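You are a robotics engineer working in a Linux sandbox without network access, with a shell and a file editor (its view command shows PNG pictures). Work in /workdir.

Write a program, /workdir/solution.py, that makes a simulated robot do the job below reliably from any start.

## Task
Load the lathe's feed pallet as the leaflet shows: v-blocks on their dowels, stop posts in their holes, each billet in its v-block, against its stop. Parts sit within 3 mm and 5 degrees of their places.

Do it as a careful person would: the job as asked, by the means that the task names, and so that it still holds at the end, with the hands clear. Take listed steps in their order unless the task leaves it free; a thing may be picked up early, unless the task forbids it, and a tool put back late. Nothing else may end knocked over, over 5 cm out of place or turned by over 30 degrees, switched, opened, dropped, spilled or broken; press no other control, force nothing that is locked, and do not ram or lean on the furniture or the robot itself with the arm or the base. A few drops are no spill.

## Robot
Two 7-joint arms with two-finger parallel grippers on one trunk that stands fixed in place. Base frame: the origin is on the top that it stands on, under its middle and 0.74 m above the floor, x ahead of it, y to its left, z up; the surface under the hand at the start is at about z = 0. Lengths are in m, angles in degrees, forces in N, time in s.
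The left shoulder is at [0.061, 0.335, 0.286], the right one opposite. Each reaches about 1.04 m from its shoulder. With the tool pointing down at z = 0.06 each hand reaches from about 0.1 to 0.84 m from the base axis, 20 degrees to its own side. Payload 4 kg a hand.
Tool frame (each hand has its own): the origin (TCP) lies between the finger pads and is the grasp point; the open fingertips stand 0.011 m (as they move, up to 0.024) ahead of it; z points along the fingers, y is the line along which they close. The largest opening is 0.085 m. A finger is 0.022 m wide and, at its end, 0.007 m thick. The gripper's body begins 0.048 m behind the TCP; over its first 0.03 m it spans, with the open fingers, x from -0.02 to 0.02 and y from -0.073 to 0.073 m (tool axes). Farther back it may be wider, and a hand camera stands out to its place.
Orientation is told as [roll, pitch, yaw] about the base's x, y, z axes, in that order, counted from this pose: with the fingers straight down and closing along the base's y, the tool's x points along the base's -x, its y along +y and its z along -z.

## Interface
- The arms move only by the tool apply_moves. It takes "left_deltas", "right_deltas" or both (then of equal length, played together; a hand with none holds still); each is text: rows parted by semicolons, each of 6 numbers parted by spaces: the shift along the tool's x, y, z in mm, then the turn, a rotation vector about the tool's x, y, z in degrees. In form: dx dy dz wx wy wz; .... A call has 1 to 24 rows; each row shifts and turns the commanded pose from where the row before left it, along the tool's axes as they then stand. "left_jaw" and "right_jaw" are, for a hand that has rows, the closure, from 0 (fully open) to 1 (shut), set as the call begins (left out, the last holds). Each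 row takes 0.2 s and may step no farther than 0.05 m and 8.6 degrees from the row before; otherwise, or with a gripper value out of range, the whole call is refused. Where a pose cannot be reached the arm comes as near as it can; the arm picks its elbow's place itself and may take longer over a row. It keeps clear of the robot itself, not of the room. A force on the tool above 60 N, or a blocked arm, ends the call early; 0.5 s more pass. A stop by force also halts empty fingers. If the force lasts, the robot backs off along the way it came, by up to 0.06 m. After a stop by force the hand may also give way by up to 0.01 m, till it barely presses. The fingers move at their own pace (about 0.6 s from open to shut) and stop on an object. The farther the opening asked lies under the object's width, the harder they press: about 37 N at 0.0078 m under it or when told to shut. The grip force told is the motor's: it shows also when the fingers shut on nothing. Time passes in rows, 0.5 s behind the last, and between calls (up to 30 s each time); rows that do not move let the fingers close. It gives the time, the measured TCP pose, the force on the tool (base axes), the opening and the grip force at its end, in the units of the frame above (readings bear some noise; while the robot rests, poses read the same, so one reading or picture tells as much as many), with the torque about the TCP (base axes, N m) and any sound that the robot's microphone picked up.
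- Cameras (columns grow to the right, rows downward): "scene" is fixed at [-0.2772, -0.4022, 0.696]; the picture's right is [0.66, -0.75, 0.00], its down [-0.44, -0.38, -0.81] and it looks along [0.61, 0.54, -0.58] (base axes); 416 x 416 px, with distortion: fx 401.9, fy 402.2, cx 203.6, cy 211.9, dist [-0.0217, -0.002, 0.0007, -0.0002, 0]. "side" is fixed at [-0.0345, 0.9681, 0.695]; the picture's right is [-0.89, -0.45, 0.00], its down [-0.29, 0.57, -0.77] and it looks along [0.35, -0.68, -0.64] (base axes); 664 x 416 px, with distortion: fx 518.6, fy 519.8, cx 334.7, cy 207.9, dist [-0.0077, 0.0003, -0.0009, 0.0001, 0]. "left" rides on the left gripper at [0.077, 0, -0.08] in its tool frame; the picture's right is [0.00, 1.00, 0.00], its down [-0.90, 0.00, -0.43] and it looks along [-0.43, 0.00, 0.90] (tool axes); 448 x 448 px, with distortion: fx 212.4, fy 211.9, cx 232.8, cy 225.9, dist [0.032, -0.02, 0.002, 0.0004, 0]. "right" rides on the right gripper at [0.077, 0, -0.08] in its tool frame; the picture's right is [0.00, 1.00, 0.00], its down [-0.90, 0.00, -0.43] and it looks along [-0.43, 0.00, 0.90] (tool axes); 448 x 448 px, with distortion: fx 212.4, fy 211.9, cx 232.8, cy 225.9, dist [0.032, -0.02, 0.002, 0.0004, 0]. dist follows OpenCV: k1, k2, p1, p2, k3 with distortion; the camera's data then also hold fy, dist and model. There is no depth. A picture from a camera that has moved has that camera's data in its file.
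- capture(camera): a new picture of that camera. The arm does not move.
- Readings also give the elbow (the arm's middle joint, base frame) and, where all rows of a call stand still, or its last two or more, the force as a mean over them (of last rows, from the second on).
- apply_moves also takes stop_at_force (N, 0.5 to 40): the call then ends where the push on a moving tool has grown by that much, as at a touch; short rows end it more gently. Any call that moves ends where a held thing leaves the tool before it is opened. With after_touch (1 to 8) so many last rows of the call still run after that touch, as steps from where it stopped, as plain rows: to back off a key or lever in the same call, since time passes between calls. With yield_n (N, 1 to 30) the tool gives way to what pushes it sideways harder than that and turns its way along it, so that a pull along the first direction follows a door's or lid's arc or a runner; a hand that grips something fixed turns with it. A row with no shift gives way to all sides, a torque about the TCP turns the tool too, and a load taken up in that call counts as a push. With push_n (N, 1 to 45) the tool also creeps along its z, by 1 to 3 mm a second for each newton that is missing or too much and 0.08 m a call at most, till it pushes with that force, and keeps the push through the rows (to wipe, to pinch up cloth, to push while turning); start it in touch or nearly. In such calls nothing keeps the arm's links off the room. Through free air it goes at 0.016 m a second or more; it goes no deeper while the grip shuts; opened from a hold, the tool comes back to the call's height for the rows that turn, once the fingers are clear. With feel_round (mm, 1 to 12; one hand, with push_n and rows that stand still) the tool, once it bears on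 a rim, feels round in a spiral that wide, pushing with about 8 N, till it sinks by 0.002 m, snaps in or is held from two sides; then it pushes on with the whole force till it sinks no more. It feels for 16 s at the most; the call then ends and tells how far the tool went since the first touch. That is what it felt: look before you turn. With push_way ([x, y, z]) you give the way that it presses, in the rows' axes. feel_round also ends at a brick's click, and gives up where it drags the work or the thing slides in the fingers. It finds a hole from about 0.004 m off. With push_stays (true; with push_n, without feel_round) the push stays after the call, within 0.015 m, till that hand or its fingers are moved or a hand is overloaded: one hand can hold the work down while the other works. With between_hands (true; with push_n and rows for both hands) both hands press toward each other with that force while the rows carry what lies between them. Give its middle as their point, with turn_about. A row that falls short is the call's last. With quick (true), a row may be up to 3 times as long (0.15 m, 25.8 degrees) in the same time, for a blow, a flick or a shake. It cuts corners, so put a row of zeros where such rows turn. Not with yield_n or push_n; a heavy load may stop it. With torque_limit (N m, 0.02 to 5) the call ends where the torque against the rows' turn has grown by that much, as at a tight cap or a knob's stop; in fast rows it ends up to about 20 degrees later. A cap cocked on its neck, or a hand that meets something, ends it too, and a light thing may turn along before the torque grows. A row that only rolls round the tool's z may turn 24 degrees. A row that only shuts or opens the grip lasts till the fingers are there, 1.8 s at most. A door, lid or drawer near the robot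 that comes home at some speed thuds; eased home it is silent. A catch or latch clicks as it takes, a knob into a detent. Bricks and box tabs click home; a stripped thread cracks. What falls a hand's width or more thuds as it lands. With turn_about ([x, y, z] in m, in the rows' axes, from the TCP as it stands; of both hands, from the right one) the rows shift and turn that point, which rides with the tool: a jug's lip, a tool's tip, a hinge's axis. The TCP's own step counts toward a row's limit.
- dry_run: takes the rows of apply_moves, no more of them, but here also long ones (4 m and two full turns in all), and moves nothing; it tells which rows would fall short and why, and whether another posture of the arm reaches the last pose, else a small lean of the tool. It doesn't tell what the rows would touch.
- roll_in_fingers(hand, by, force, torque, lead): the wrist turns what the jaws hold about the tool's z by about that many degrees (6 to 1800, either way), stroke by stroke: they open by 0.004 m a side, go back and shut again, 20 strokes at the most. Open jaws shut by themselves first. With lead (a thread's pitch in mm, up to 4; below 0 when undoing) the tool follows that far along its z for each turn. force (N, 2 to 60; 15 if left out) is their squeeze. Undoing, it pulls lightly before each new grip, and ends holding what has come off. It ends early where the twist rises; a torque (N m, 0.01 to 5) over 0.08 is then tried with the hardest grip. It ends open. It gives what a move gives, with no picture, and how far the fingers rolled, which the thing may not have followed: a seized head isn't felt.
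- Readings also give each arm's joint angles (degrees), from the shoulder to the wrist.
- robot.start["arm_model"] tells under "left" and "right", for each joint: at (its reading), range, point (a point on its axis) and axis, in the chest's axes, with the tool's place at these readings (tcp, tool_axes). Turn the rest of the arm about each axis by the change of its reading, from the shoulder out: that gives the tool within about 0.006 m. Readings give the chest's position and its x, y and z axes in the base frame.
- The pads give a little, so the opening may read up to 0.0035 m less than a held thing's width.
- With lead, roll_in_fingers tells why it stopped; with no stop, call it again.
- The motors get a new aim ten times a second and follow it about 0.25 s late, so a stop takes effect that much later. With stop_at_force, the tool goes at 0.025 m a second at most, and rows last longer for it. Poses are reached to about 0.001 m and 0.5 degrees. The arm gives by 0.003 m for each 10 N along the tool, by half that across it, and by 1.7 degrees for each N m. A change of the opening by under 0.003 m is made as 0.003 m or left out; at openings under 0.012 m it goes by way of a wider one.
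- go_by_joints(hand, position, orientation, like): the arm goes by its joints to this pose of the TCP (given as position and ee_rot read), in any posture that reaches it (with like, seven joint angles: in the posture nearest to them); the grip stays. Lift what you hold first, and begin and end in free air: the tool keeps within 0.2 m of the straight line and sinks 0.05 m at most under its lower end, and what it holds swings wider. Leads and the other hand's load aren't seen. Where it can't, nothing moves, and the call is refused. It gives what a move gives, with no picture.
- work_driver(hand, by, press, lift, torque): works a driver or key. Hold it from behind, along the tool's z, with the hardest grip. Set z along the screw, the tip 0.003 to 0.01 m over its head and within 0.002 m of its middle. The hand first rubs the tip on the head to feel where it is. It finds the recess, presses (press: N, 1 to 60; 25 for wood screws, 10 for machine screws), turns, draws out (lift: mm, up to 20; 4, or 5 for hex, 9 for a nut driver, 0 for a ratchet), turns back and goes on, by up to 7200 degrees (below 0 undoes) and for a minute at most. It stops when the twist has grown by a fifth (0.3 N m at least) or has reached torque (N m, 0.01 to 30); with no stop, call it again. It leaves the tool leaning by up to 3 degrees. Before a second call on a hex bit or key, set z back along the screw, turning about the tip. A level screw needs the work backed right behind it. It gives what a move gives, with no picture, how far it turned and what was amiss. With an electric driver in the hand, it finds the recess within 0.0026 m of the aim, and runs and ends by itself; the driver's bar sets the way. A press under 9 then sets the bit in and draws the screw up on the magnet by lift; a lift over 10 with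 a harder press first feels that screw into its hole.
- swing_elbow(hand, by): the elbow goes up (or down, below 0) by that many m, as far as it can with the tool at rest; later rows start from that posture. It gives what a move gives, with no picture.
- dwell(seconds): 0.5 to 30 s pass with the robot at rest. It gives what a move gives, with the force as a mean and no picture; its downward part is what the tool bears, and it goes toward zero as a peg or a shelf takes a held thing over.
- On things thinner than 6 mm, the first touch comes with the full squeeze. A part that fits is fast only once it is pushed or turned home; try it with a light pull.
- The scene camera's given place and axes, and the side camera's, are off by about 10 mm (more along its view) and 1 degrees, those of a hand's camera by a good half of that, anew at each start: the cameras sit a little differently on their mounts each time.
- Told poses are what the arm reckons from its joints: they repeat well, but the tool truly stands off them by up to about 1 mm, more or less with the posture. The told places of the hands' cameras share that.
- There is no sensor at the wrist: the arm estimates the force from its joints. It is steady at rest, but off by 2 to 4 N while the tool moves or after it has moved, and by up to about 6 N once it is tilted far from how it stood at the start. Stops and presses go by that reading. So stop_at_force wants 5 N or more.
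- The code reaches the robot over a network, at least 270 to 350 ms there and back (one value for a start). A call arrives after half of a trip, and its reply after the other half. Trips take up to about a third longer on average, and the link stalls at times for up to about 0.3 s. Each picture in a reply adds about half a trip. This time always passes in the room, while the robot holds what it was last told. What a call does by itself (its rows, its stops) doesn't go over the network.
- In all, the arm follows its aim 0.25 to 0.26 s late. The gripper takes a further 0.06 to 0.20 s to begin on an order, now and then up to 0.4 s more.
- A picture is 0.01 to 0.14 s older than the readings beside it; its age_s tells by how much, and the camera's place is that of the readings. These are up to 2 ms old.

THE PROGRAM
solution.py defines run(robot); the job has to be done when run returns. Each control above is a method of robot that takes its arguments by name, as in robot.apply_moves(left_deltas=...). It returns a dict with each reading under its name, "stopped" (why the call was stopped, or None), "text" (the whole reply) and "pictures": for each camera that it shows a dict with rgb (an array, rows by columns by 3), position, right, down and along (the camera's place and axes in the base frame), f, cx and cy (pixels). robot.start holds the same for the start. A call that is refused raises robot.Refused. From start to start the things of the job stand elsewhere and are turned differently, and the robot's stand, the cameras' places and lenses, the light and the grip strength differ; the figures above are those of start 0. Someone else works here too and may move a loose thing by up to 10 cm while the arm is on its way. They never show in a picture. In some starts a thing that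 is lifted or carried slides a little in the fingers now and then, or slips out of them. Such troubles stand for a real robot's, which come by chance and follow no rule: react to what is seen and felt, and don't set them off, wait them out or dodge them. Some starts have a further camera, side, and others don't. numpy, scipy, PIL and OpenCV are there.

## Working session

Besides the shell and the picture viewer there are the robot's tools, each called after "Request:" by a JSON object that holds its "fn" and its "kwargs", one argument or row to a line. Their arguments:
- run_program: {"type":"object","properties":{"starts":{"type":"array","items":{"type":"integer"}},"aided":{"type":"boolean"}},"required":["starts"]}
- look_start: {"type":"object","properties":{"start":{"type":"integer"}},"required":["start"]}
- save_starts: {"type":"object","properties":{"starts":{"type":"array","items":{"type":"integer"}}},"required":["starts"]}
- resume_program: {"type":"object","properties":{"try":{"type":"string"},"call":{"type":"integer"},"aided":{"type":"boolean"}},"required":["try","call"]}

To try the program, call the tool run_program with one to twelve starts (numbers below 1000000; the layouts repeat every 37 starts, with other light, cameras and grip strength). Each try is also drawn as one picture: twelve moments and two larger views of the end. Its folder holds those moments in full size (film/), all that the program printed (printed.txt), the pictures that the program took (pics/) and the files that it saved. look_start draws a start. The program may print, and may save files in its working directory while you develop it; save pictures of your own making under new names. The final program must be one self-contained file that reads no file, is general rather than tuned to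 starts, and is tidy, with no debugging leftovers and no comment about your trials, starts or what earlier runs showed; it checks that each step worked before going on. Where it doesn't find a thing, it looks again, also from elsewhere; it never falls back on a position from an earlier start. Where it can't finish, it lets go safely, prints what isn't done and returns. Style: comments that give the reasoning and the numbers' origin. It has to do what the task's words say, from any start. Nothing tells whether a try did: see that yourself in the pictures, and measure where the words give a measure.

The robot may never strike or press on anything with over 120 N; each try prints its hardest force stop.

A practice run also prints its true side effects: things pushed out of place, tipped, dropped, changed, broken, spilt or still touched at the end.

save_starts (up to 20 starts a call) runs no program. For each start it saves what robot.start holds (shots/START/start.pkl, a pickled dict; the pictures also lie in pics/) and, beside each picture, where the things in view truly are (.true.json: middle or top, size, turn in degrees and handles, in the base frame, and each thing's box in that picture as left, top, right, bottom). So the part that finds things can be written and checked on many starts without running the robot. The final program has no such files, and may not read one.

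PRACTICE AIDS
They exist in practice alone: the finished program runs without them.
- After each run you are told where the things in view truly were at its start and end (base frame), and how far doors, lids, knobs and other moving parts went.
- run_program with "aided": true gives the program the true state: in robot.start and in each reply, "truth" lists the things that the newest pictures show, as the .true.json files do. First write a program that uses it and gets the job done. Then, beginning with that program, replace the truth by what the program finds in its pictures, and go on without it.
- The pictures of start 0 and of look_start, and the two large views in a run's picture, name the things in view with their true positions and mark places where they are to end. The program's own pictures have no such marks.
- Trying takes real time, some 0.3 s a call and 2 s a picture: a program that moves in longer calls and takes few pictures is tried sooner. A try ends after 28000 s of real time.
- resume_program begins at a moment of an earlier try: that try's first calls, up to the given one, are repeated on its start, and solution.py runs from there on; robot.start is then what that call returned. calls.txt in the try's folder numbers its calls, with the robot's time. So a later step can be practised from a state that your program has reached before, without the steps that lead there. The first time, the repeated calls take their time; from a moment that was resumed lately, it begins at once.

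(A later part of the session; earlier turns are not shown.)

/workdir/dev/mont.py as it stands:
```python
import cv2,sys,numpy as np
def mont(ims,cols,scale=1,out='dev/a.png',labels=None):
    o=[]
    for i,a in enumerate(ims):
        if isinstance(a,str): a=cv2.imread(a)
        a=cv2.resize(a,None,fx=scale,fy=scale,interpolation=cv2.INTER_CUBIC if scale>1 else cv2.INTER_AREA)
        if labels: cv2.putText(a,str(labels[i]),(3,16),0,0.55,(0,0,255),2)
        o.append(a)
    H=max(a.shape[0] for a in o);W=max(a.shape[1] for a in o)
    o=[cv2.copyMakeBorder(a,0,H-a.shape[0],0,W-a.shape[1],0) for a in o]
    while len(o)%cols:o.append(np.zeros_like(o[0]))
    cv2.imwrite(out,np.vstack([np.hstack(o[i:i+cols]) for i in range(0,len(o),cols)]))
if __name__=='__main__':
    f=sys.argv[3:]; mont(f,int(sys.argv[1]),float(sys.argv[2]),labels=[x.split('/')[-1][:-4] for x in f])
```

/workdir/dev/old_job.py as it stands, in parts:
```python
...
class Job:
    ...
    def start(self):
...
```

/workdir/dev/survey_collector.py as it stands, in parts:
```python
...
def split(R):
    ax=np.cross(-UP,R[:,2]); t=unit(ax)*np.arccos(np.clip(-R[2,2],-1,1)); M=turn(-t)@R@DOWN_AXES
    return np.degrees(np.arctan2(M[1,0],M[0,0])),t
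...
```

Request:
{"fn": "run_program", "kwargs": {
  "starts": [1034,1035,1036,1037,1038,1039,1040,1041,1042,1043,1044,1045]
}}

```text
start 1034: the program ran to its end; ended at 800 s after 425 calls; force stops 0; side effects: none; picture: runs/029_start1034/film.png
truly, at the start (base frame, m): pallet plate middle [0.307, 0.213, 0.015], turned -97.0 degrees; blue v-block middle [0.517, 0.489, 0.017], turned -83.0 degrees; stop post middle [0.465, 0.288, 0.038], turned -90.0 degrees; aluminium billet middle [0.38, -0.11, 0.034], turned -90.0 degrees; green v-block middle [0.418, 0.637, 0.013], turned 8.0 degrees; stop post middle [0.465, 0.244, 0.038], turned -90.0 degrees; copper billet middle [0.442, -0.147, 0.023], turned -88.0 degrees; red v-block middle [0.534, 0.601, 0.016], turned -10.0 degrees; stop post middle [0.465, 0.2, 0.038], turned -90.0 degrees; nylon billet middle [0.179, -0.159, 0.02], turned -50.0 degrees; yellow v-block middle [0.218, 0.502, 0.014], turned -56.0 degrees; stop post middle [0.465, 0.156, 0.038], turned -90.0 degrees; steel billet middle [0.463, 0.001, 0.016], turned 118.0 degrees; white v-block middle [0.39, 0.508, 0.012], turned -106.0 degrees; stop post middle [0.465, 0.112, 0.038], turned -90.0 degrees; brass billet middle [0.297, -0.192, 0.017], turned -76.0 degrees
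truly, at the end (base frame, m): pallet plate middle [0.307, 0.213, 0.015], turned -97.0 degrees; blue v-block middle [0.324, 0.364, 0.036], turned -97.0 degrees; stop post middle [0.353, 0.054, 0.039], turned -127.0 degrees; aluminium billet middle [0.324, 0.364, 0.065], turned -7.0 degrees; green v-block middle [0.314, 0.289, 0.032], turned 83.0 degrees; stop post middle [0.343, 0.132, 0.039], turned 113.0 degrees; copper billet middle [0.315, 0.289, 0.053], turned 173.0 degrees; red v-block middle [0.304, 0.214, 0.035], turned -97.0 degrees; stop post middle [0.372, 0.205, 0.039], turned -38.0 degrees; nylon billet middle [0.305, 0.213, 0.061], turned -7.0 degrees; yellow v-block middle [0.295, 0.138, 0.033], turned -98.0 degrees; stop post middle [0.362, 0.283, 0.039], turned -157.0 degrees; steel billet middle [0.295, 0.138, 0.056], turned 172.0 degrees; white v-block middle [0.285, 0.063, 0.031], turned -98.0 degrees; stop post middle [0.392, 0.356, 0.039], turned -97.0 degrees; brass billet middle [0.286, 0.062, 0.051], turned -8.0 degrees
The pallet is loaded.

start 1035: the program ran to its end; ended at 727 s after 384 calls; force stops 0; side effects: none; picture: runs/029_start1035/film.png
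truly, at the start (base frame, m): pallet plate middle [0.306, 0.063, 0.015], turned -90.0 degrees; blue v-block middle [0.471, 0.376, 0.017], turned -94.0 degrees; stop post middle [0.465, 0.188, 0.038], turned -90.0 degrees; aluminium billet middle [0.38, -0.21, 0.034], turned -90.0 degrees; green v-block middle [0.246, 0.502, 0.013], turned 122.0 degrees; stop post middle [0.465, 0.144, 0.038], turned -90.0 degrees; copper billet middle [0.469, -0.097, 0.014], turned -46.0 degrees; red v-block middle [0.377, 0.459, 0.016], turned 9.0 degrees; stop post middle [0.465, 0.1, 0.038], turned -90.0 degrees; nylon billet middle [0.187, -0.246, 0.02], turned -107.0 degrees; yellow v-block middle [0.273, 0.362, 0.014], turned -160.0 degrees; stop post middle [0.465, 0.056, 0.038], turned -90.0 degrees; steel billet middle [0.504, -0.21, 0.027], turned -90.0 degrees; white v-block middle [0.455, 0.269, 0.012], turned 145.0 degrees; stop post middle [0.465, 0.012, 0.038], turned -90.0 degrees; brass billet middle [0.318, -0.21, 0.022], turned -90.0 degrees
truly, at the end (base frame, m): pallet plate middle [0.306, 0.063, 0.015], turned -90.0 degrees; blue v-block middle [0.303, 0.215, 0.036], turned -90.0 degrees; stop post middle [0.373, -0.089, 0.039], turned -120.0 degrees; aluminium billet middle [0.304, 0.215, 0.065], turned 0.0 degrees; green v-block middle [0.304, 0.139, 0.032], turned 90.0 degrees; stop post middle [0.353, -0.013, 0.039], turned -150.0 degrees; copper billet middle [0.304, 0.139, 0.053], turned 0.0 degrees; red v-block middle [0.304, 0.063, 0.035], turned -90.0 degrees; stop post middle [0.372, 0.063, 0.039], turned -180.0 degrees; nylon billet middle [0.304, 0.063, 0.061], turned -180.0 degrees; yellow v-block middle [0.304, -0.013, 0.033], turned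 -89.0 degrees; stop post middle [0.352, 0.139, 0.039], turned -90.0 degrees; steel billet middle [0.305, -0.013, 0.056], turned -179.0 degrees; white v-block middle [0.304, -0.089, 0.031], turned -90.0 degrees; stop post middle [0.372, 0.216, 0.039], turned -121.0 degrees; brass billet middle [0.305, -0.089, 0.051], turned -180.0 degrees
The pallet is loaded.

start 1036: the program ran to its end; ended at 768 s after 388 calls; force stops 0; side effects: none; picture: runs/029_start1036/film.png
truly, at the start (base frame, m): pallet plate middle [0.226, 0.211, 0.015], turned -93.0 degrees; blue v-block middle [0.459, 0.549, 0.017], turned -5.0 degrees; stop post middle [0.465, 0.288, 0.038], turned -90.0 degrees; aluminium billet middle [0.38, -0.11, 0.034], turned -90.0 degrees; green v-block middle [0.382, 0.645, 0.013], turned -13.0 degrees; stop post middle [0.465, 0.244, 0.038], turned -90.0 degrees; copper billet middle [0.51, -0.001, 0.014], turned -122.0 degrees; red v-block middle [0.591, 0.589, 0.016], turned -19.0 degrees; stop post middle [0.465, 0.2, 0.038], turned -90.0 degrees; nylon billet middle [0.256, -0.11, 0.031], turned -90.0 degrees; yellow v-block middle [0.263, 0.466, 0.014], turned -79.0 degrees; stop post middle [0.465, 0.156, 0.038], turned -90.0 degrees; steel billet middle [0.47, -0.241, 0.016], turned 100.0 degrees; white v-block middle [0.455, 0.393, 0.012], turned 30.0 degrees; stop post middle [0.465, 0.112, 0.038], turned -90.0 degrees; brass billet middle [0.318, -0.11, 0.022], turned -90.0 degrees
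truly, at the end (base frame, m): pallet plate middle [0.226, 0.211, 0.015], turned -93.0 degrees; blue v-block middle [0.231, 0.363, 0.036], turned 87.0 degrees; stop post middle [0.284, 0.056, 0.039], turned 118.0 degrees; aluminium billet middle [0.232, 0.363, 0.065], turned -3.0 degrees; green v-block middle [0.227, 0.287, 0.032], turned -93.0 degrees; stop post middle [0.268, 0.132, 0.039], turned 176.0 degrees; copper billet middle [0.228, 0.287, 0.053], turned -3.0 degrees; red v-block middle [0.223, 0.211, 0.035], turned -93.0 degrees; stop post middle [0.291, 0.208, 0.039], turned -153.0 degrees; nylon billet middle [0.224, 0.211, 0.061], turned 177.0 degrees; yellow v-block middle [0.219, 0.135, 0.033], turned -93.0 degrees; stop post middle [0.276, 0.285, 0.039], turned 176.0 degrees; steel billet middle [0.22, 0.135, 0.056], turned -3.0 degrees; white v-block middle [0.215, 0.059, 0.031], turned 87.0 degrees; stop post middle [0.3, 0.359, 0.039], turned -93.0 degrees; brass billet middle [0.216, 0.059, 0.051], turned 177.0 degrees
The pallet is loaded.

start 1037: the program ran to its end; ended at 792 s after 396 calls; force stops 0; side effects: none; picture: runs/029_start1037/film.png
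truly, at the start (base frame, m): pallet plate middle [0.27, 0.039, 0.015], turned -97.0 degrees; blue v-block middle [0.399, 0.331, 0.017], turned 104.0 degrees; stop post middle [0.465, 0.138, 0.038], turned -90.0 degrees; aluminium billet middle [0.38, -0.26, 0.034], turned -90.0 degrees; green v-block middle [0.25, 0.428, 0.013], turned -57.0 degrees; stop post middle [0.465, 0.094, 0.038], turned -90.0 degrees; copper billet middle [0.442, -0.26, 0.024], turned -90.0 degrees; red v-block middle [0.383, 0.506, 0.016], turned -148.0 degrees; stop post middle [0.465, 0.05, 0.038], turned -90.0 degrees; nylon billet middle [0.173, -0.315, 0.02], turned 118.0 degrees; yellow v-block middle [0.176, 0.339, 0.014], turned 76.0 degrees; stop post middle [0.465, 0.006, 0.038], turned -90.0 degrees; steel billet middle [0.464, -0.128, 0.016], turned 130.0 degrees; white v-block middle [0.509, 0.215, 0.012], turned -83.0 degrees; stop post middle [0.465, -0.038, 0.038], turned -90.0 degrees; brass billet middle [0.318, -0.26, 0.022], turned -90.0 degrees
truly, at the end (base frame, m): pallet plate middle [0.27, 0.039, 0.015], turned -97.0 degrees; blue v-block middle [0.286, 0.191, 0.036], turned 83.0 degrees; stop post middle [0.317, -0.12, 0.039], turned 23.0 degrees; aluminium billet middle [0.286, 0.191, 0.065], turned 173.0 degrees; green v-block middle [0.276, 0.115, 0.032], turned -97.0 degrees; stop post middle [0.306, -0.041, 0.039], turned -97.0 degrees; copper billet middle [0.277, 0.115, 0.053], turned 173.0 degrees; red v-block middle [0.267, 0.039, 0.035], turned -97.0 degrees; stop post middle [0.336, 0.032, 0.039], turned -127.0 degrees; nylon billet middle [0.268, 0.039, 0.061], turned 173.0 degrees; yellow v-block middle [0.258, -0.036, 0.033], turned 83.0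 degrees; stop post middle [0.325, 0.11, 0.039], turned 174.0 degrees; steel billet middle [0.259, -0.036, 0.056], turned 173.0 degrees; white v-block middle [0.249, -0.112, 0.031], turned 83.0 degrees; stop post middle [0.354, 0.183, 0.039], turned 174.0 degrees; brass billet middle [0.249, -0.112, 0.051], turned 173.0 degrees
The pallet is loaded.

start 1038: the program ran to its end; ended at 1967 s after 779 calls; force stops 0; side effects: fp billet1 on the floor; picture: runs/029_start1038/film.png
truly, at the start (base frame, m): pallet plate middle [0.251, 0.134, 0.015], turned -82.0 degrees; blue v-block middle [0.422, 0.42, 0.017], turned -164.0 degrees; stop post middle [0.415, 0.238, 0.038], turned -90.0 degrees; aluminium billet middle [0.33, -0.16, 0.034], turned -90.0 degrees; green v-block middle [0.195, 0.527, 0.013], turned 27.0 degrees; stop post middle [0.415, 0.194, 0.038], turned -90.0 degrees; copper billet middle [0.392, -0.16, 0.024], turned -90.0 degrees; red v-block middle [0.346, 0.634, 0.016], turned 73.0 degrees; stop post middle [0.415, 0.15, 0.038], turned -90.0 degrees; nylon billet middle [0.206, -0.16, 0.031], turned -90.0 degrees; yellow v-block middle [0.304, 0.405, 0.014], turned 15.0 degrees; stop post middle [0.415, 0.106, 0.038], turned -90.0 degrees; steel billet middle [0.399, -0.037, 0.016], turned -99.0 degrees; white v-block middle [0.44, 0.319, 0.012], turned -53.0 degrees; stop post middle [0.415, 0.062, 0.038], turned -90.0 degrees; brass billet middle [0.268, -0.16, 0.022], turned -90.0 degrees
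truly, at the end (base frame, m): pallet plate middle [0.251, 0.134, 0.015], turned -82.0 degrees; blue v-block middle [0.227, 0.285, 0.036], turned -82.0 degrees; stop post middle [0.337, -0.007, 0.039], turned -113.0 degrees; aluminium billet middle [0.227, 0.285, 0.065], turned -172.0 degrees; green v-block middle [0.238, 0.209, 0.032], turned -82.0 degrees; stop post middle [0.306, 0.065, 0.039], turned -82.0 degrees; copper billet middle [0.214, -0.304, -0.726], turned -38.0 degrees; red v-block middle [0.248, 0.134, 0.035], turned 98.0 degrees; stop post middle [0.316, 0.144, 0.039], turned -112.0 degrees; nylon billet middle [0.249, 0.134, 0.061], turned 8.0 degrees; yellow v-block middle [0.258, 0.058, 0.033], turned 98.0 degrees; stop post middle [0.285, 0.216, 0.039], turned -172.0 degrees; steel billet middle [0.399, -0.037, 0.016], turned -99.0 degrees; white v-block middle [0.269, -0.017, 0.031], turned -82.0 degrees; stop post middle [0.295, 0.294, 0.039], turned -52.0 degrees; brass billet middle [0.27, -0.017, 0.051], turned -172.0 degrees
Trouble: the left hand was stopped in row 6 (left hand): the held thing left the tool; the commanded pose is now the measured one.
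Trouble: lifting the copper billet, the hand was stopped in row 7 (right hand): the held thing left the tool; the commanded pose is now the measured one.
Trouble: the copper billet was not found.
Trouble: the copper billet was not found.
Trouble: the copper billet was not found.
Trouble: the copper billet was not found.
Trouble: the copper billet was not found.
Trouble: the copper billet was not found.
Trouble: the copper billet was not found.
Trouble: the copper billet was not found.
Trouble: the copper billet was not found.
Not done: copper billet, steel billet

start 1039: the program ran to its end; ended at 791 s after 402 calls; force stops 0; side effects: none; picture: runs/029_start1039/film.png
truly, at the start (base frame, m): pallet plate middle [0.273, 0.218, 0.015], turned 87.0 degrees; blue v-block middle [0.45, 0.497, 0.017], turned -128.0 degrees; stop post middle [0.465, 0.288, 0.038], turned -90.0 degrees; aluminium billet middle [0.38, -0.11, 0.034], turned -90.0 degrees; green v-block middle [0.309, 0.579, 0.013], turned 20.0 degrees; stop post middle [0.465, 0.244, 0.038], turned -90.0 degrees; copper billet middle [0.442, -0.11, 0.024], turned -90.0 degrees; red v-block middle [0.621, 0.546, 0.016], turned -48.0 degrees; stop post middle [0.465, 0.2, 0.038], turned -90.0 degrees; nylon billet middle [0.243, -0.208, 0.02], turned -93.0 degrees; yellow v-block middle [0.291, 0.487, 0.014], turned -95.0 degrees; stop post middle [0.465, 0.156, 0.038], turned -90.0 degrees; steel billet middle [0.526, 0.013, 0.016], turned 23.0 degrees; white v-block middle [0.45, 0.361, 0.012], turned -114.0 degrees; stop post middle [0.465, 0.112, 0.038], turned -90.0 degrees; brass billet middle [0.318, -0.11, 0.022], turned -90.0 degrees
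truly, at the end (base frame, m): pallet plate middle [0.273, 0.218, 0.015], turned 87.0 degrees; blue v-block middle [0.268, 0.067, 0.036], turned -93.0 degrees; stop post middle [0.215, 0.373, 0.039], turned -93.0 degrees; aluminium billet middle [0.268, 0.067, 0.065], turned 177.0 degrees; green v-block middle [0.272, 0.142, 0.032], turned -93.0 degrees; stop post middle [0.232, 0.297, 0.039], turned -3.0 degrees; copper billet middle [0.273, 0.142, 0.053], turned 177.0 degrees; red v-block middle [0.276, 0.218, 0.035], turned -93.0 degrees; stop post middle [0.207, 0.222, 0.039], turned 57.0 degrees; nylon billet middle [0.275, 0.218, 0.061], turned -3.0 degrees; yellow v-block middle [0.28, 0.294, 0.033], turned -93.0 degrees; stop post middle [0.224, 0.145, 0.039], turned -2.0 degrees; steel billet middle [0.28, 0.294, 0.056], turned 177.0 degrees; white v-block middle [0.284, 0.369, 0.031], turned -93.0 degrees; stop post middle [0.2, 0.069, 0.039], turned 177.0 degrees; brass billet middle [0.284, 0.369, 0.051], turned -3.0 degrees
The pallet is loaded.

start 1040: the program ran to its end; ended at 1089 s after 542 calls; force stops 0; side effects: none; picture: runs/029_start1040/film.png
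truly, at the start (base frame, m): pallet plate middle [0.277, 0.112, 0.015], turned 102.0 degrees; blue v-block middle [0.401, 0.385, 0.017], turned -72.0 degrees; stop post middle [0.465, 0.188, 0.038], turned -90.0 degrees; aluminium billet middle [0.38, -0.21, 0.034], turned -90.0 degrees; green v-block middle [0.384, 0.559, 0.013], turned -26.0 degrees; stop post middle [0.465, 0.144, 0.038], turned -90.0 degrees; copper billet middle [0.473, -0.108, 0.014], turned -14.0 degrees; red v-block middle [0.513, 0.468, 0.016], turned -71.0 degrees; stop post middle [0.465, 0.1, 0.038], turned -90.0 degrees; nylon billet middle [0.256, -0.21, 0.031], turned -90.0 degrees; yellow v-block middle [0.183, 0.387, 0.014], turned 177.0 degrees; stop post middle [0.465, 0.056, 0.038], turned -90.0 degrees; steel billet middle [0.664, -0.193, 0.016], turned -135.0 degrees; white v-block middle [0.491, 0.276, 0.012], turned 125.0 degrees; stop post middle [0.465, 0.012, 0.038], turned -90.0 degrees; brass billet middle [0.318, -0.21, 0.022], turned -90.0 degrees
truly, at the end (base frame, m): pallet plate middle [0.277, 0.112, 0.015], turned 102.0 degrees; blue v-block middle [0.311, -0.035, 0.036], turned -78.0 degrees; stop post middle [0.181, 0.248, 0.039], turned 54.0 degrees; aluminium billet middle [0.312, -0.035, 0.065], turned 12.0 degrees; green v-block middle [0.296, 0.039, 0.032], turned -78.0 degrees; stop post middle [0.217, 0.177, 0.039], turned 12.0 degrees; copper billet middle [0.295, 0.038, 0.053], turned -168.0 degrees; red v-block middle [0.28, 0.113, 0.035], turned -78.0 degrees; stop post middle [0.213, 0.099, 0.039], turned 162.0 degrees; nylon billet middle [0.279, 0.113, 0.061], turned 12.0 degrees; yellow v-block middle [0.264, 0.187, 0.033], turned 102.0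 degrees; stop post middle [0.248, 0.028, 0.039], turned 133.0 degrees; steel billet middle [0.264, 0.187, 0.055], turned -168.0 degrees; white v-block middle [0.248, 0.261, 0.031], turned 102.0 degrees; stop post middle [0.245, -0.05, 0.039], turned 72.0 degrees; brass billet middle [0.248, 0.261, 0.051], turned -168.0 degrees
Trouble: lifting the copper billet, the hand was stopped in row 7 (right hand): the held thing left the tool; the commanded pose is now the measured one.
The pallet is loaded.

start 1041: the program ran to its end; ended at 1154 s after 546 calls; force stops 0; side effects: none; picture: runs/029_start1041/film.png
truly, at the start (base frame, m): pallet plate middle [0.537, 0.153, 0.015], turned -95.0 degrees; blue v-block middle [0.827, -0.104, 0.017], turned 150.0 degrees; stop post middle [0.638, -0.115, 0.038], turned 180.0 degrees; aluminium billet middle [0.24, -0.03, 0.034], turned -180.0 degrees; green v-block middle [0.968, 0.094, 0.013], turned -102.0 degrees; stop post middle [0.594, -0.115, 0.038], turned 180.0 degrees; copper billet middle [0.376, -0.14, 0.014], turned 152.0 degrees; red v-block middle [0.889, -0.245, 0.016], turned -14.0 degrees; stop post middle [0.55, -0.115, 0.038], turned 180.0 degrees; nylon billet middle [0.187, 0.122, 0.02], turned 86.0 degrees; yellow v-block middle [0.713, 0.064, 0.014], turned 107.0 degrees; stop post middle [0.506, -0.115, 0.038], turned 180.0 degrees; steel billet middle [0.143, -0.153, 0.016], turned 159.0 degrees; white v-block middle [0.726, -0.05, 0.012], turned -34.0 degrees; stop post middle [0.462, -0.115, 0.038], turned -180.0 degrees; brass billet middle [0.176, 0.029, 0.019], turned -175.0 degrees
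truly, at the end (base frame, m): pallet plate middle [0.537, 0.153, 0.015], turned -95.0 degrees; blue v-block middle [0.547, 0.305, 0.036], turned 86.0 degrees; stop post middle [0.59, -0.004, 0.039], turned -174.0 degrees; aluminium billet middle [0.547, 0.305, 0.065], turned -4.0 degrees; green v-block middle [0.54, 0.229, 0.032], turned -95.0 degrees; stop post middle [0.576, 0.073, 0.039], turned 175.0 degrees; copper billet middle [0.541, 0.229, 0.053], turned 175.0 degrees; red v-block middle [0.534, 0.153, 0.035], turned 86.0 degrees; stop post middle [0.602, 0.148, 0.039], turned 176.0 degrees; nylon billet middle [0.535, 0.153, 0.061], turned -4.0 degrees; yellow v-block middle [0.528, 0.077, 0.033], turned -95.0 degrees; stop post middle [0.589, 0.225, 0.039], turned 175.0 degrees; steel billet middle [0.528, 0.077, 0.056], turned 175.0 degrees; white v-block middle [0.521, 0.002, 0.031], turned -95.0 degrees; stop post middle [0.615, 0.299, 0.039], turned 176.0 degrees; brass billet middle [0.522, 0.002, 0.051], turned 175.0 degrees
Trouble: no clear way for the right hand.
The pallet is loaded.

start 1042: the program ran to its end; ended at 862 s after 422 calls; force stops 0; side effects: none; picture: runs/029_start1042/film.png
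truly, at the start (base frame, m): pallet plate middle [0.278, 0.111, 0.015], turned -82.0 degrees; blue v-block middle [0.441, 0.397, 0.017], turned -97.0 degrees; stop post middle [0.465, 0.188, 0.038], turned -90.0 degrees; aluminium billet middle [0.38, -0.21, 0.034], turned -90.0 degrees; green v-block middle [0.224, 0.517, 0.013], turned -54.0 degrees; stop post middle [0.465, 0.144, 0.038], turned -90.0 degrees; copper billet middle [0.481, -0.081, 0.014], turned -85.0 degrees; red v-block middle [0.463, 0.523, 0.016], turned 62.0 degrees; stop post middle [0.465, 0.1, 0.038], turned -90.0 degrees; nylon billet middle [0.256, -0.21, 0.031], turned -90.0 degrees; yellow v-block middle [0.2, 0.393, 0.014], turned 82.0 degrees; stop post middle [0.465, 0.056, 0.038], turned -90.0 degrees; steel billet middle [0.632, -0.172, 0.016], turned -164.0 degrees; white v-block middle [0.464, 0.285, 0.012], turned 37.0 degrees; stop post middle [0.465, 0.012, 0.038], turned -90.0 degrees; brass billet middle [0.318, -0.21, 0.022], turned -90.0 degrees
truly, at the end (base frame, m): pallet plate middle [0.278, 0.111, 0.015], turned -82.0 degrees; blue v-block middle [0.253, 0.261, 0.036], turned -82.0 degrees; stop post middle [0.366, -0.029, 0.039], turned -141.0 degrees; aluminium billet middle [0.254, 0.261, 0.065], turned -172.0 degrees; green v-block middle [0.264, 0.186, 0.032], turned -81.0 degrees; stop post middle [0.335, 0.043, 0.039], turned -171.0 degrees; copper billet middle [0.265, 0.186, 0.053], turned -171.0 degrees; red v-block middle [0.276, 0.111, 0.035], turned 99.0 degrees; stop post middle [0.343, 0.121, 0.039], turned -51.0 degrees; nylon billet middle [0.276, 0.111, 0.061], turned 9.0 degrees; yellow v-block middle [0.286, 0.036, 0.033], turned 99.0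 degrees; stop post middle [0.312, 0.194, 0.039], turned -112.0 degrees; steel billet middle [0.287, 0.036, 0.056], turned 9.0 degrees; white v-block middle [0.298, -0.039, 0.031], turned -82.0 degrees; stop post middle [0.321, 0.272, 0.039], turned -111.0 degrees; brass billet middle [0.297, -0.039, 0.051], turned -172.0 degrees
Trouble: lifting the steel billet, the hand was stopped in row 7 (right hand): the held thing left the tool; the commanded pose is now the measured one.
The pallet is loaded.

start 1043: the program ran to its end; ended at 805 s after 423 calls; force stops 0; side effects: none; picture: runs/029_start1043/film.png
truly, at the start (base frame, m): pallet plate middle [0.267, 0.181, 0.015], turned -111.0 degrees; blue v-block middle [0.468, 0.498, 0.017], turned -92.0 degrees; stop post middle [0.465, 0.288, 0.038], turned -90.0 degrees; aluminium billet middle [0.38, -0.11, 0.034], turned -90.0 degrees; green v-block middle [0.356, 0.466, 0.013], turned 172.0 degrees; stop post middle [0.465, 0.244, 0.038], turned -90.0 degrees; copper billet middle [0.442, -0.11, 0.024], turned -90.0 degrees; red v-block middle [0.541, 0.603, 0.016], turned -24.0 degrees; stop post middle [0.465, 0.2, 0.038], turned -90.0 degrees; nylon billet middle [0.159, -0.097, 0.02], turned -28.0 degrees; yellow v-block middle [0.213, 0.459, 0.014], turned -94.0 degrees; stop post middle [0.465, 0.156, 0.038], turned -90.0 degrees; steel billet middle [0.516, 0.022, 0.016], turned -48.0 degrees; white v-block middle [0.476, 0.382, 0.012], turned -143.0 degrees; stop post middle [0.465, 0.112, 0.038], turned -90.0 degrees; brass billet middle [0.318, -0.11, 0.022], turned -90.0 degrees
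truly, at the end (base frame, m): pallet plate middle [0.267, 0.181, 0.015], turned -111.0 degrees; blue v-block middle [0.319, 0.323, 0.036], turned -111.0 degrees; stop post middle [0.272, 0.015, 0.039], turned -142.0 degrees; aluminium billet middle [0.32, 0.323, 0.065], turned -21.0 degrees; green v-block middle [0.292, 0.253, 0.032], turned 69.0 degrees; stop post middle [0.282, 0.093, 0.039], turned -112.0 degrees; copper billet middle [0.292, 0.252, 0.053], turned 159.0 degrees; red v-block middle [0.264, 0.182, 0.035], turned -111.0 degrees; stop post middle [0.328, 0.157, 0.039], turned 158.0 degrees; nylon billet middle [0.265, 0.182, 0.061], turned -21.0 degrees; yellow v-block middle [0.236, 0.112, 0.033], turned -111.0 degrees; stop post middle [0.337, 0.235, 0.039], turned 9.0 degrees; steel billet middle [0.237, 0.111, 0.056], turned 159.0 degrees; white v-block middle [0.209, 0.04, 0.031], turned -111.0 degrees; stop post middle [0.383, 0.298, 0.039], turned 159.0 degrees; brass billet middle [0.209, 0.04, 0.051], turned 159.0 degrees
The pallet is loaded.

start 1044: the program ran to its end; ended at 1358 s after 652 calls; force stops 0; side effects: none; picture: runs/029_start1044/film.png
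truly, at the start (base frame, m): pallet plate middle [0.248, -0.018, 0.015], turned 71.0 degrees; blue v-block middle [0.557, 0.279, 0.017], turned 52.0 degrees; stop post middle [0.465, 0.088, 0.038], turned -90.0 degrees; aluminium billet middle [0.38, -0.31, 0.034], turned -90.0 degrees; green v-block middle [0.451, 0.355, 0.013], turned -71.0 degrees; stop post middle [0.465, 0.044, 0.038], turned -90.0 degrees; copper billet middle [0.442, -0.31, 0.024], turned -90.0 degrees; red v-block middle [0.625, 0.388, 0.016], turned 162.0 degrees; stop post middle [0.465, 0.0, 0.038], turned -90.0 degrees; nylon billet middle [0.256, -0.31, 0.031], turned -90.0 degrees; yellow v-block middle [0.332, 0.315, 0.014], turned 50.0 degrees; stop post middle [0.465, -0.044, 0.038], turned -90.0 degrees; steel billet middle [0.504, -0.176, 0.016], turned 93.0 degrees; white v-block middle [0.441, 0.223, 0.012], turned 1.0 degrees; stop post middle [0.465, -0.088, 0.038], turned -90.0 degrees; brass billet middle [0.318, -0.31, 0.022], turned -90.0 degrees
truly, at the end (base frame, m): pallet plate middle [0.248, -0.018, 0.015], turned 71.0 degrees; blue v-block middle [0.2, -0.162, 0.036], turned 71.0 degrees; stop post middle [0.236, 0.148, 0.039], turned -80.0 degrees; aluminium billet middle [0.201, -0.162, 0.065], turned -19.0 degrees; green v-block middle [0.225, -0.09, 0.032], turned -109.0 degrees; stop post middle [0.23, 0.069, 0.039], turned -49.0 degrees; copper billet middle [0.225, -0.09, 0.053], turned 161.0 degrees; red v-block middle [0.251, -0.019, 0.035], turned -109.0 degrees; stop post middle [0.186, 0.004, 0.039], turned 11.0 degrees; nylon billet middle [0.25, -0.019, 0.061], turned -19.0 degrees; yellow v-block middle [0.276, 0.053, 0.033], turned 71.0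 degrees; stop post middle [0.179, -0.074, 0.039], turned 41.0 degrees; steel billet middle [0.276, 0.053, 0.055], turned 161.0 degrees; white v-block middle [0.301, 0.125, 0.031], turned 71.0 degrees; stop post middle [0.136, -0.14, 0.039], turned -19.0 degrees; brass billet middle [0.301, 0.125, 0.051], turned -19.0 degrees
The pallet is loaded.

start 1045: the program ran to its end; ended at 811 s after 403 calls; force stops 0; side effects: none; picture: runs/029_start1045/film.png
truly, at the start (base frame, m): pallet plate middle [0.269, 0.114, 0.015], turned -86.0 degrees; blue v-block middle [0.495, 0.396, 0.017], turned -107.0 degrees; stop post middle [0.415, 0.188, 0.038], turned -90.0 degrees; aluminium billet middle [0.33, -0.21, 0.034], turned -90.0 degrees; green v-block middle [0.147, 0.536, 0.013], turned 92.0 degrees; stop post middle [0.415, 0.144, 0.038], turned -90.0 degrees; copper billet middle [0.44, -0.112, 0.014], turned 69.0 degrees; red v-block middle [0.402, 0.563, 0.016], turned 47.0 degrees; stop post middle [0.415, 0.1, 0.038], turned -90.0 degrees; nylon billet middle [0.122, -0.126, 0.02], turned 105.0 degrees; yellow v-block middle [0.327, 0.402, 0.014], turned -42.0 degrees; stop post middle [0.415, 0.056, 0.038], turned -90.0 degrees; steel billet middle [0.454, -0.21, 0.027], turned -90.0 degrees; white v-block middle [0.429, 0.295, 0.012], turned -86.0 degrees; stop post middle [0.415, 0.012, 0.038], turned -90.0 degrees; brass billet middle [0.268, -0.21, 0.022], turned -90.0 degrees
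truly, at the end (base frame, m): pallet plate middle [0.269, 0.114, 0.015], turned -86.0 degrees; blue v-block middle [0.256, 0.266, 0.036], turned -86.0 degrees; stop post middle [0.344, -0.033, 0.039], turned -146.0 degrees; aluminium billet middle [0.256, 0.266, 0.065], turned -176.0 degrees; stop post middle [0.32, 0.041, 0.039], turned -176.0 degrees; copper billet middle [0.261, 0.19, 0.053], turned -176.0 degrees; red v-block middle [0.266, 0.114, 0.035], turned 94.0 degrees; stop post middle [0.334, 0.118, 0.039], turned -57.0 degrees; nylon billet middle [0.266, 0.114, 0.061], turned -176.0 degrees; yellow v-block middle [0.271, 0.038, 0.033], turned -86.0 degrees; stop post middle [0.309, 0.193, 0.039], turned -117.0 degrees; steel billet middle [0.272, 0.038, 0.056], turned -176.0 degrees; white v-block middle [0.276, -0.038, 0.031], turned -86.0 degrees; stop post middle [0.324, 0.27, 0.039], turned -110.0 degrees; brass billet middle [0.275, -0.038, 0.051], turned -176.0 degrees
The pallet is loaded.
```

```bash
cd /workdir && python3 - <<'EOF'
import sys,glob,json; sys.path.insert(0,'dev')
from mont import mont
fs=sorted((f for f in glob.glob('runs/029_start1038/pics/*.png') if '/000_' not in f),key=lambda f:int(f.split('/')[-1].split('_')[0]))
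C=[l.split() for l in open('runs/029_start1038/calls.txt')]
caps=[c for c in C if c[-1]=='capture']
print(len(fs),len(caps))
idx=list(range(92,104))
mont([fs[i] for i in idx],6,0.7,labels=['%s %ss'%(caps[i][0],caps[i][1]) for i in idx])
EOF
```

```text
217 217
```

View /workdir/dev/a.png

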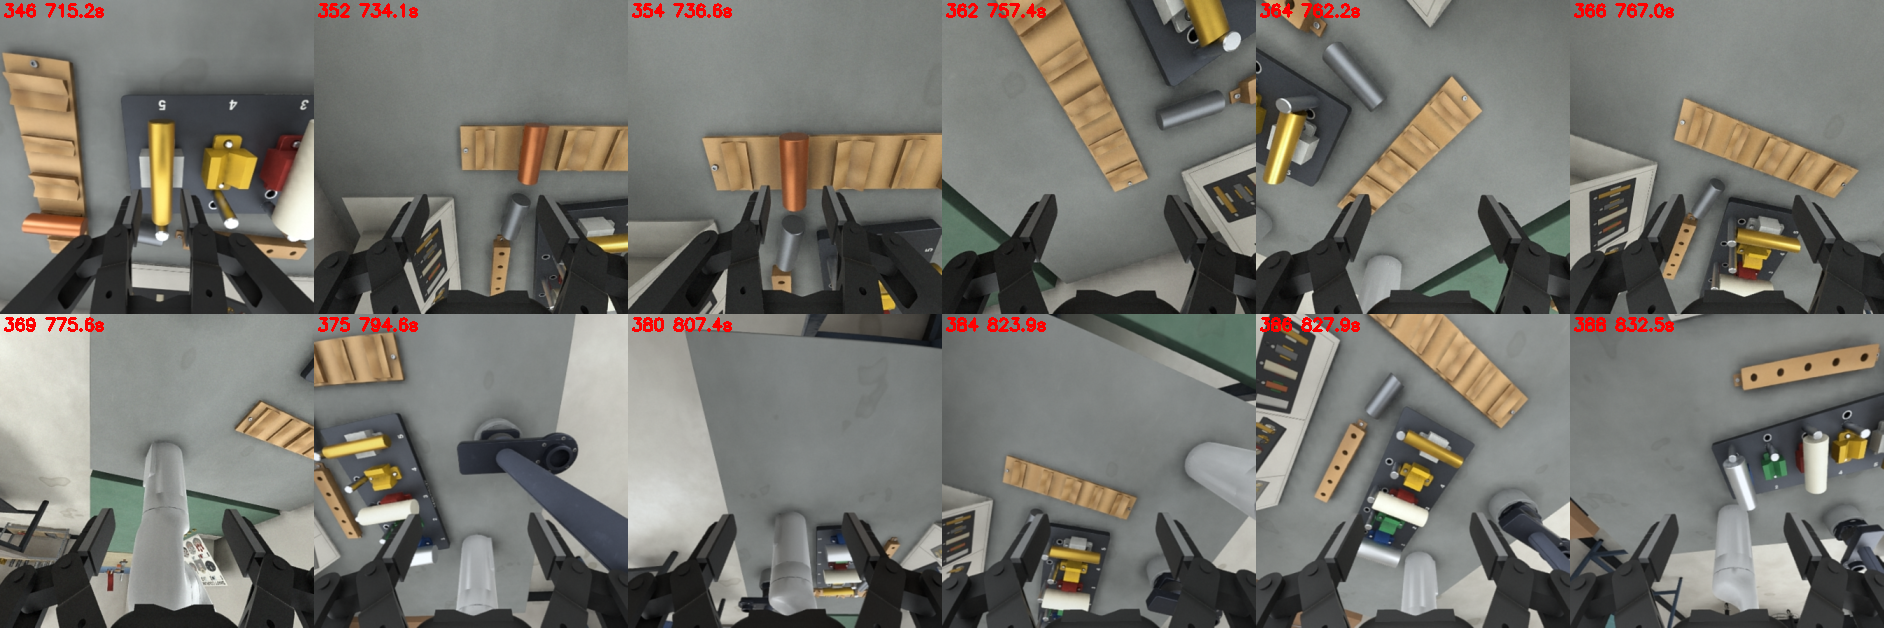

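```bash
cd /workdir && sed -n 353,363p runs/029_start1038/calls.txt; cp solution.py dev/bak/final_2112.py; cat > solution.py <<'EOF'
def run(robot):
    print(robot.start.get("text", "")[:900])
    for k in range(10):
        r = robot.capture(camera="scene")
        print(r.get("time"), [(t["centre"], t["yaw"]) for t in r.get("truth") or [] if "copper" in t["name"]])
EOF
```

```text
353 736.3 s apply_moves
354 736.6 s capture
355 739.4 s apply_moves
356 741.6 s apply_moves
357 743.7 s apply_moves
358 746.0 s apply_moves
359 748.1 s apply_moves
360 753.9 s apply_moves
361 757.1 s apply_moves
362 757.4 s capture
363 761.9 s apply_moves
```

Request:
{"fn": "resume_program", "kwargs": {
  "try": "runs/029_start1038",
  "call": 359,
  "aided": true
}}

```text
start 1038: the program ran to its end; ended at 753 s after 10 calls; force stops 0; side effects: fp billet1 on the floor; picture: runs/030_start1038/film.png
truly, at the start (base frame, m): pallet plate middle [0.251, 0.134, 0.015], turned -82.0 degrees; blue v-block middle [0.422, 0.42, 0.017], turned -164.0 degrees; stop post middle [0.415, 0.238, 0.038], turned -90.0 degrees; aluminium billet middle [0.33, -0.16, 0.034], turned -90.0 degrees; green v-block middle [0.195, 0.527, 0.013], turned 27.0 degrees; stop post middle [0.415, 0.194, 0.038], turned -90.0 degrees; copper billet middle [0.392, -0.16, 0.024], turned -90.0 degrees; red v-block middle [0.346, 0.634, 0.016], turned 73.0 degrees; stop post middle [0.415, 0.15, 0.038], turned -90.0 degrees; nylon billet middle [0.206, -0.16, 0.031], turned -90.0 degrees; yellow v-block middle [0.304, 0.405, 0.014], turned 15.0 degrees; stop post middle [0.415, 0.106, 0.038], turned -90.0 degrees; steel billet middle [0.399, -0.037, 0.016], turned -99.0 degrees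; white v-block middle [0.44, 0.319, 0.012], turned -53.0 degrees; stop post middle [0.415, 0.062, 0.038], turned -90.0 degrees; brass billet middle [0.268, -0.16, 0.022], turned -90.0 degrees
truly, at the end (base frame, m): pallet plate middle [0.251, 0.134, 0.015], turned -82.0 degrees; blue v-block middle [0.227, 0.285, 0.036], turned -82.0 degrees; stop post middle [0.337, -0.007, 0.039], turned -113.0 degrees; aluminium billet middle [0.227, 0.285, 0.065], turned -172.0 degrees; green v-block middle [0.238, 0.209, 0.032], turned -82.0 degrees; stop post middle [0.306, 0.065, 0.039], turned -82.0 degrees; copper billet middle [0.214, -0.304, -0.726], turned -38.0 degrees; red v-block middle [0.248, 0.134, 0.035], turned 98.0 degrees; stop post middle [0.316, 0.144, 0.039], turned -112.0 degrees; nylon billet middle [0.249, 0.134, 0.061], turned 8.0 degrees; yellow v-block middle [0.258, 0.058, 0.033], turned 98.0 degrees; stop post middle [0.285, 0.216, 0.039], turned -172.0 degrees; steel billet middle [0.399, -0.037, 0.016], turned -99.0 degrees; white v-block middle [0.269, -0.017, 0.031], turned -82.0 degrees; stop post middle [0.295, 0.294, 0.039], turned -52.0 degrees; brass billet middle [0.27, -0.017, 0.051], turned -172.0 degrees
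time: 748.1
left_position: [0.2291, 0.6249, 0.3984]
left_ee_rot: [0.3, 0.0, -120.2]
left_ft_force: [1.4, -2.6, 3.0]
left_torque: [0.37, 0.22, -0.02]
left_finger_gap: 0.0851
left_grasp_force: 0.0
left_joint angles: [-56.0, 3.4, 5.0, 86.2, -0.6, 90.5, 1.3]
left_elbow: [0.0702, 0.3539, 0.706]
right_position: [0.3918, -0.1602, 0.1442]
right_ee_rot: [-0.1, -0.1, 89.9]
right_ft_force: [1.3, -0.3, -0.8]
right_torque: [0.12, 0.23, -0.01]
right_finger_gap: 0.0
right_grasp_force: 21.9
right_joint angles: [11.6, 22.8, -20.1, 113.8, 10.8, 45.1, -128.0]
right_elbow: [0.2189, -0.303, 0.6751]
right joints allow a turn about the tool's z of: [130.0, -360.0]
chest position: [-0.0, -0.0001, 0.2857]
chest axes: [[1.0, 0.0, 0.0], [0.0, 1.0, 0.0], [0.0, 0.0, 1.0]]
heard: thud, thud
None [([0.211, -0.308, -0.726], -38.0)]
None [([0.214, -0.304, -0.726], -38.0)]
None [([0.214, -0.304, -0.726], -38.0)]
None [([0.214, -0.304, -0.726], -38.0)]
None [([0.214, -0.304, -0.726], -38.0)]
None [([0.214, -0.304, -0.726], -38.0)]
None [([0.214, -0.304, -0.726], -38.0)]
None [([0.214, -0.304, -0.726], -38.0)]
None [([0.214, -0.304, -0.726], -38.0)]
None [([0.214, -0.304, -0.726], -38.0)]
```

Request:
{"fn": "resume_program", "kwargs": {
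  "try": "runs/029_start1038",
  "call": 358,
  "aided": true
}}

```text
start 1038: the program ran to its end; ended at 751 s after 10 calls; force stops 0; side effects: fp billet1 on the floor; picture: runs/031_start1038/film.png
truly, at the start (base frame, m): pallet plate middle [0.251, 0.134, 0.015], turned -82.0 degrees; blue v-block middle [0.422, 0.42, 0.017], turned -164.0 degrees; stop post middle [0.415, 0.238, 0.038], turned -90.0 degrees; aluminium billet middle [0.33, -0.16, 0.034], turned -90.0 degrees; green v-block middle [0.195, 0.527, 0.013], turned 27.0 degrees; stop post middle [0.415, 0.194, 0.038], turned -90.0 degrees; copper billet middle [0.392, -0.16, 0.024], turned -90.0 degrees; red v-block middle [0.346, 0.634, 0.016], turned 73.0 degrees; stop post middle [0.415, 0.15, 0.038], turned -90.0 degrees; nylon billet middle [0.206, -0.16, 0.031], turned -90.0 degrees; yellow v-block middle [0.304, 0.405, 0.014], turned 15.0 degrees; stop post middle [0.415, 0.106, 0.038], turned -90.0 degrees; steel billet middle [0.399, -0.037, 0.016], turned -99.0 degrees; white v-block middle [0.44, 0.319, 0.012], turned -53.0 degrees; stop post middle [0.415, 0.062, 0.038], turned -90.0 degrees; brass billet middle [0.268, -0.16, 0.022], turned -90.0 degrees
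truly, at the end (base frame, m): pallet plate middle [0.251, 0.134, 0.015], turned -82.0 degrees; blue v-block middle [0.227, 0.285, 0.036], turned -82.0 degrees; stop post middle [0.337, -0.007, 0.039], turned -113.0 degrees; aluminium billet middle [0.227, 0.285, 0.065], turned -172.0 degrees; green v-block middle [0.238, 0.209, 0.032], turned -82.0 degrees; stop post middle [0.306, 0.065, 0.039], turned -82.0 degrees; copper billet middle [0.214, -0.304, -0.726], turned -38.0 degrees; red v-block middle [0.248, 0.134, 0.035], turned 98.0 degrees; stop post middle [0.316, 0.144, 0.039], turned -112.0 degrees; nylon billet middle [0.249, 0.134, 0.061], turned 8.0 degrees; yellow v-block middle [0.258, 0.058, 0.033], turned 98.0 degrees; stop post middle [0.285, 0.216, 0.039], turned -172.0 degrees; steel billet middle [0.399, -0.037, 0.016], turned -99.0 degrees; white v-block middle [0.269, -0.017, 0.031], turned -82.0 degrees; stop post middle [0.295, 0.294, 0.039], turned -52.0 degrees; brass billet middle [0.27, -0.017, 0.051], turned -172.0 degrees
time: 746.0
left_position: [0.2291, 0.6249, 0.3984]
left_ee_rot: [0.3, 0.0, -120.2]
left_ft_force: [1.3, -2.4, 3.0]
left_torque: [0.35, 0.2, -0.03]
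left_finger_gap: 0.0851
left_grasp_force: 0.0
left_joint angles: [-56.0, 3.4, 5.0, 86.2, -0.6, 90.5, 1.3]
left_elbow: [0.0702, 0.3539, 0.706]
right_position: [0.3916, -0.1602, 0.1001]
right_ee_rot: [-0.1, 0.0, 89.9]
right_ft_force: [2.4, 0.2, -0.7]
right_torque: [0.01, 0.38, 0.01]
right_finger_gap: 0.0
right_grasp_force: 21.8
right_joint angles: [13.2, 27.8, -18.4, 117.0, 14.1, 37.2, -131.1]
right_elbow: [0.2499, -0.291, 0.6591]
right joints allow a turn about the tool's z of: [130.0, -360.0]
chest position: [-0.0, -0.0001, 0.2857]
chest axes: [[1.0, 0.0, 0.0], [0.0, 1.0, 0.0], [0.0, 0.0, 1.0]]
stopped in row 7 (right hand): the held thing left the tool; the commanded pose is now the measured one
None [([0.39, -0.292, 0.014], -175.0)]
None [([0.4, -0.404, 0.014], -175.0)]
None [([0.406, -0.494, -0.077], -165.0)]
None [([0.261, -0.366, -0.687], -25.0)]
None [([0.207, -0.312, -0.724], -38.0)]
None [([0.214, -0.304, -0.726], -38.0)]
None [([0.214, -0.304, -0.726], -38.0)]
None [([0.214, -0.304, -0.726], -38.0)]
None [([0.214, -0.304, -0.726], -38.0)]
None [([0.214, -0.304, -0.726], -38.0)]
```

```bash
cd /workdir && cp dev/bak/final_2112.py solution.py && cat dev/parts/e_arm.py | sed -n '/^class Arm/,$p' | head -150
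```

```text
class Arm:
    """One arm, its gripper and its camera."""

    def __init__(self, robot, side):
        self.robot, self.side = robot, side
        self.camera = Camera()
        self.load = None                # the thing in the fingers
        self.grip = None                # its pose in the tool frame
        self.width = None               # and its width between the pads
        self.note(robot.start)
        self.aim = self.pose            # rows count from the commanded pose, so it is kept track of

    def note(self, reply):
        def reading(name):
            return np.array(reply[f"{self.side}_{name}"], float)
        self.pose = shift(reading("position"))
        self.pose[:3, :3] = Rotation.from_euler("xyz", reading("ee_rot"), degrees=True).as_matrix()
        self.pose = self.pose @ DOWN
        self.gap = float(reading("finger_gap"))
        self.elbow = reading("elbow")
        self.stopped = reply.get("stopped")

    def follow(self, poses, gap=None, **options):
        """Go through poses, one row each.  Returns False where the call was stopped."""
        if gap is not None:
            options[f"{self.side}_jaw"] = float(np.clip(1 - gap / OPEN, 0, 1))
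        for first in range(0, len(poses), 24):
            part = poses[first:first + 24]
            rows = [twist(inv(a) @ b) * [1000, 1000, 1000, 1, 1, 1] for a, b in zip([self.aim, *part], part)]
            options[f"{self.side}_deltas"] = ";".join(" ".join(f"{v:.3f}" for v in row) for row in rows)
            try:
                self.note(self.robot.apply_moves(**options))
            except self.robot.Refused as refusal:
                raise Trouble(f"a move of the {self.side} hand was refused: {refusal}") from refusal
            if self.stopped:
                self.aim = self.pose
                return False
            self.aim = part[-1]
        return True

    def line(self, goal, step=0.02, gap=None, **options):
        """Go straight to goal, and come to rest there."""
        way = twist(inv(self.aim) @ goal)
        count = int(max(norm(way[:3]) / step, norm(way[3:]) / 6)) + 1
        poses = [self.aim @ untwist(way * k / count) for k in range(1, count + 1)]
        return self.follow(poses + [goal], gap, **options)

    def reach(self, goal, within=0.003):
        """Go straight to goal through free air, making up for the joints' friction and the load's weight."""
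        for _ in range(4):
            distance, angle = apart(self.pose, goal)
            if distance < within and angle < 900 * within:      # 0.4 degrees are as good as 0.45 mm
                return
            self.aim = self.pose
            if not self.line(goal, 0.012):
                raise Trouble(f"the {self.side} hand was {self.stopped}")
        if apart(self.pose, goal)[0] > 0.004:
            raise Trouble(f"the {self.side} hand fell short")

    def fingers(self, gap):
        """Open or close; the still rows cover the gripper's delay and travel."""
        self.follow([self.aim] * 4, gap)

    def settle(self, height):
        """Press gently on down to a height, giving way sideways, so that a taper can lead the load in."""
        self.aim = self.pose
        self.line(shift(0, 0, height - self.pose[2, 3]) @ self.pose, 0.0015, yield_n=2, stop_at_force=10)
        self.aim = self.pose

    def feel_in(self):
        """Feel round for a hole while pressing straight down."""
        self.follow([self.aim] * 2, push_n=8, feel_round=6, push_way=(-self.pose[2, :3]).tolist())
        self.aim = self.pose

    def holding(self):
        return self.gap > self.width - 0.005 and "left the" not in (self.stopped or "")

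    def swing(self, goal):
        """Go by the joints, into the posture that posture() describes."""
        orientation = Rotation.from_matrix((goal @ DOWN)[:3, :3]).as_euler("xyz", degrees=True)
        self.note(self.robot.go_by_joints(hand=self.side, position=goal[:3, 3].tolist(),
                                          orientation=orientation.tolist(),
                                          like=posture(self.side, goal)[0].tolist()))
        self.aim = self.pose

    def raise_elbow(self):
        """Put the elbow back on top, if it has swung aside by more than some 15 degrees."""
        drop = posture(self.side, self.pose)[1][2] - self.elbow[2]
        if drop > 0.01:
            with suppress(self.robot.Refused):
                self.note(self.robot.swing_elbow(hand=self.side, by=float(drop)))
                self.aim = self.pose

    def look(self):
        return View(self.robot.capture(camera=self.side)["pictures"][self.side], self.gap, self.camera)
```

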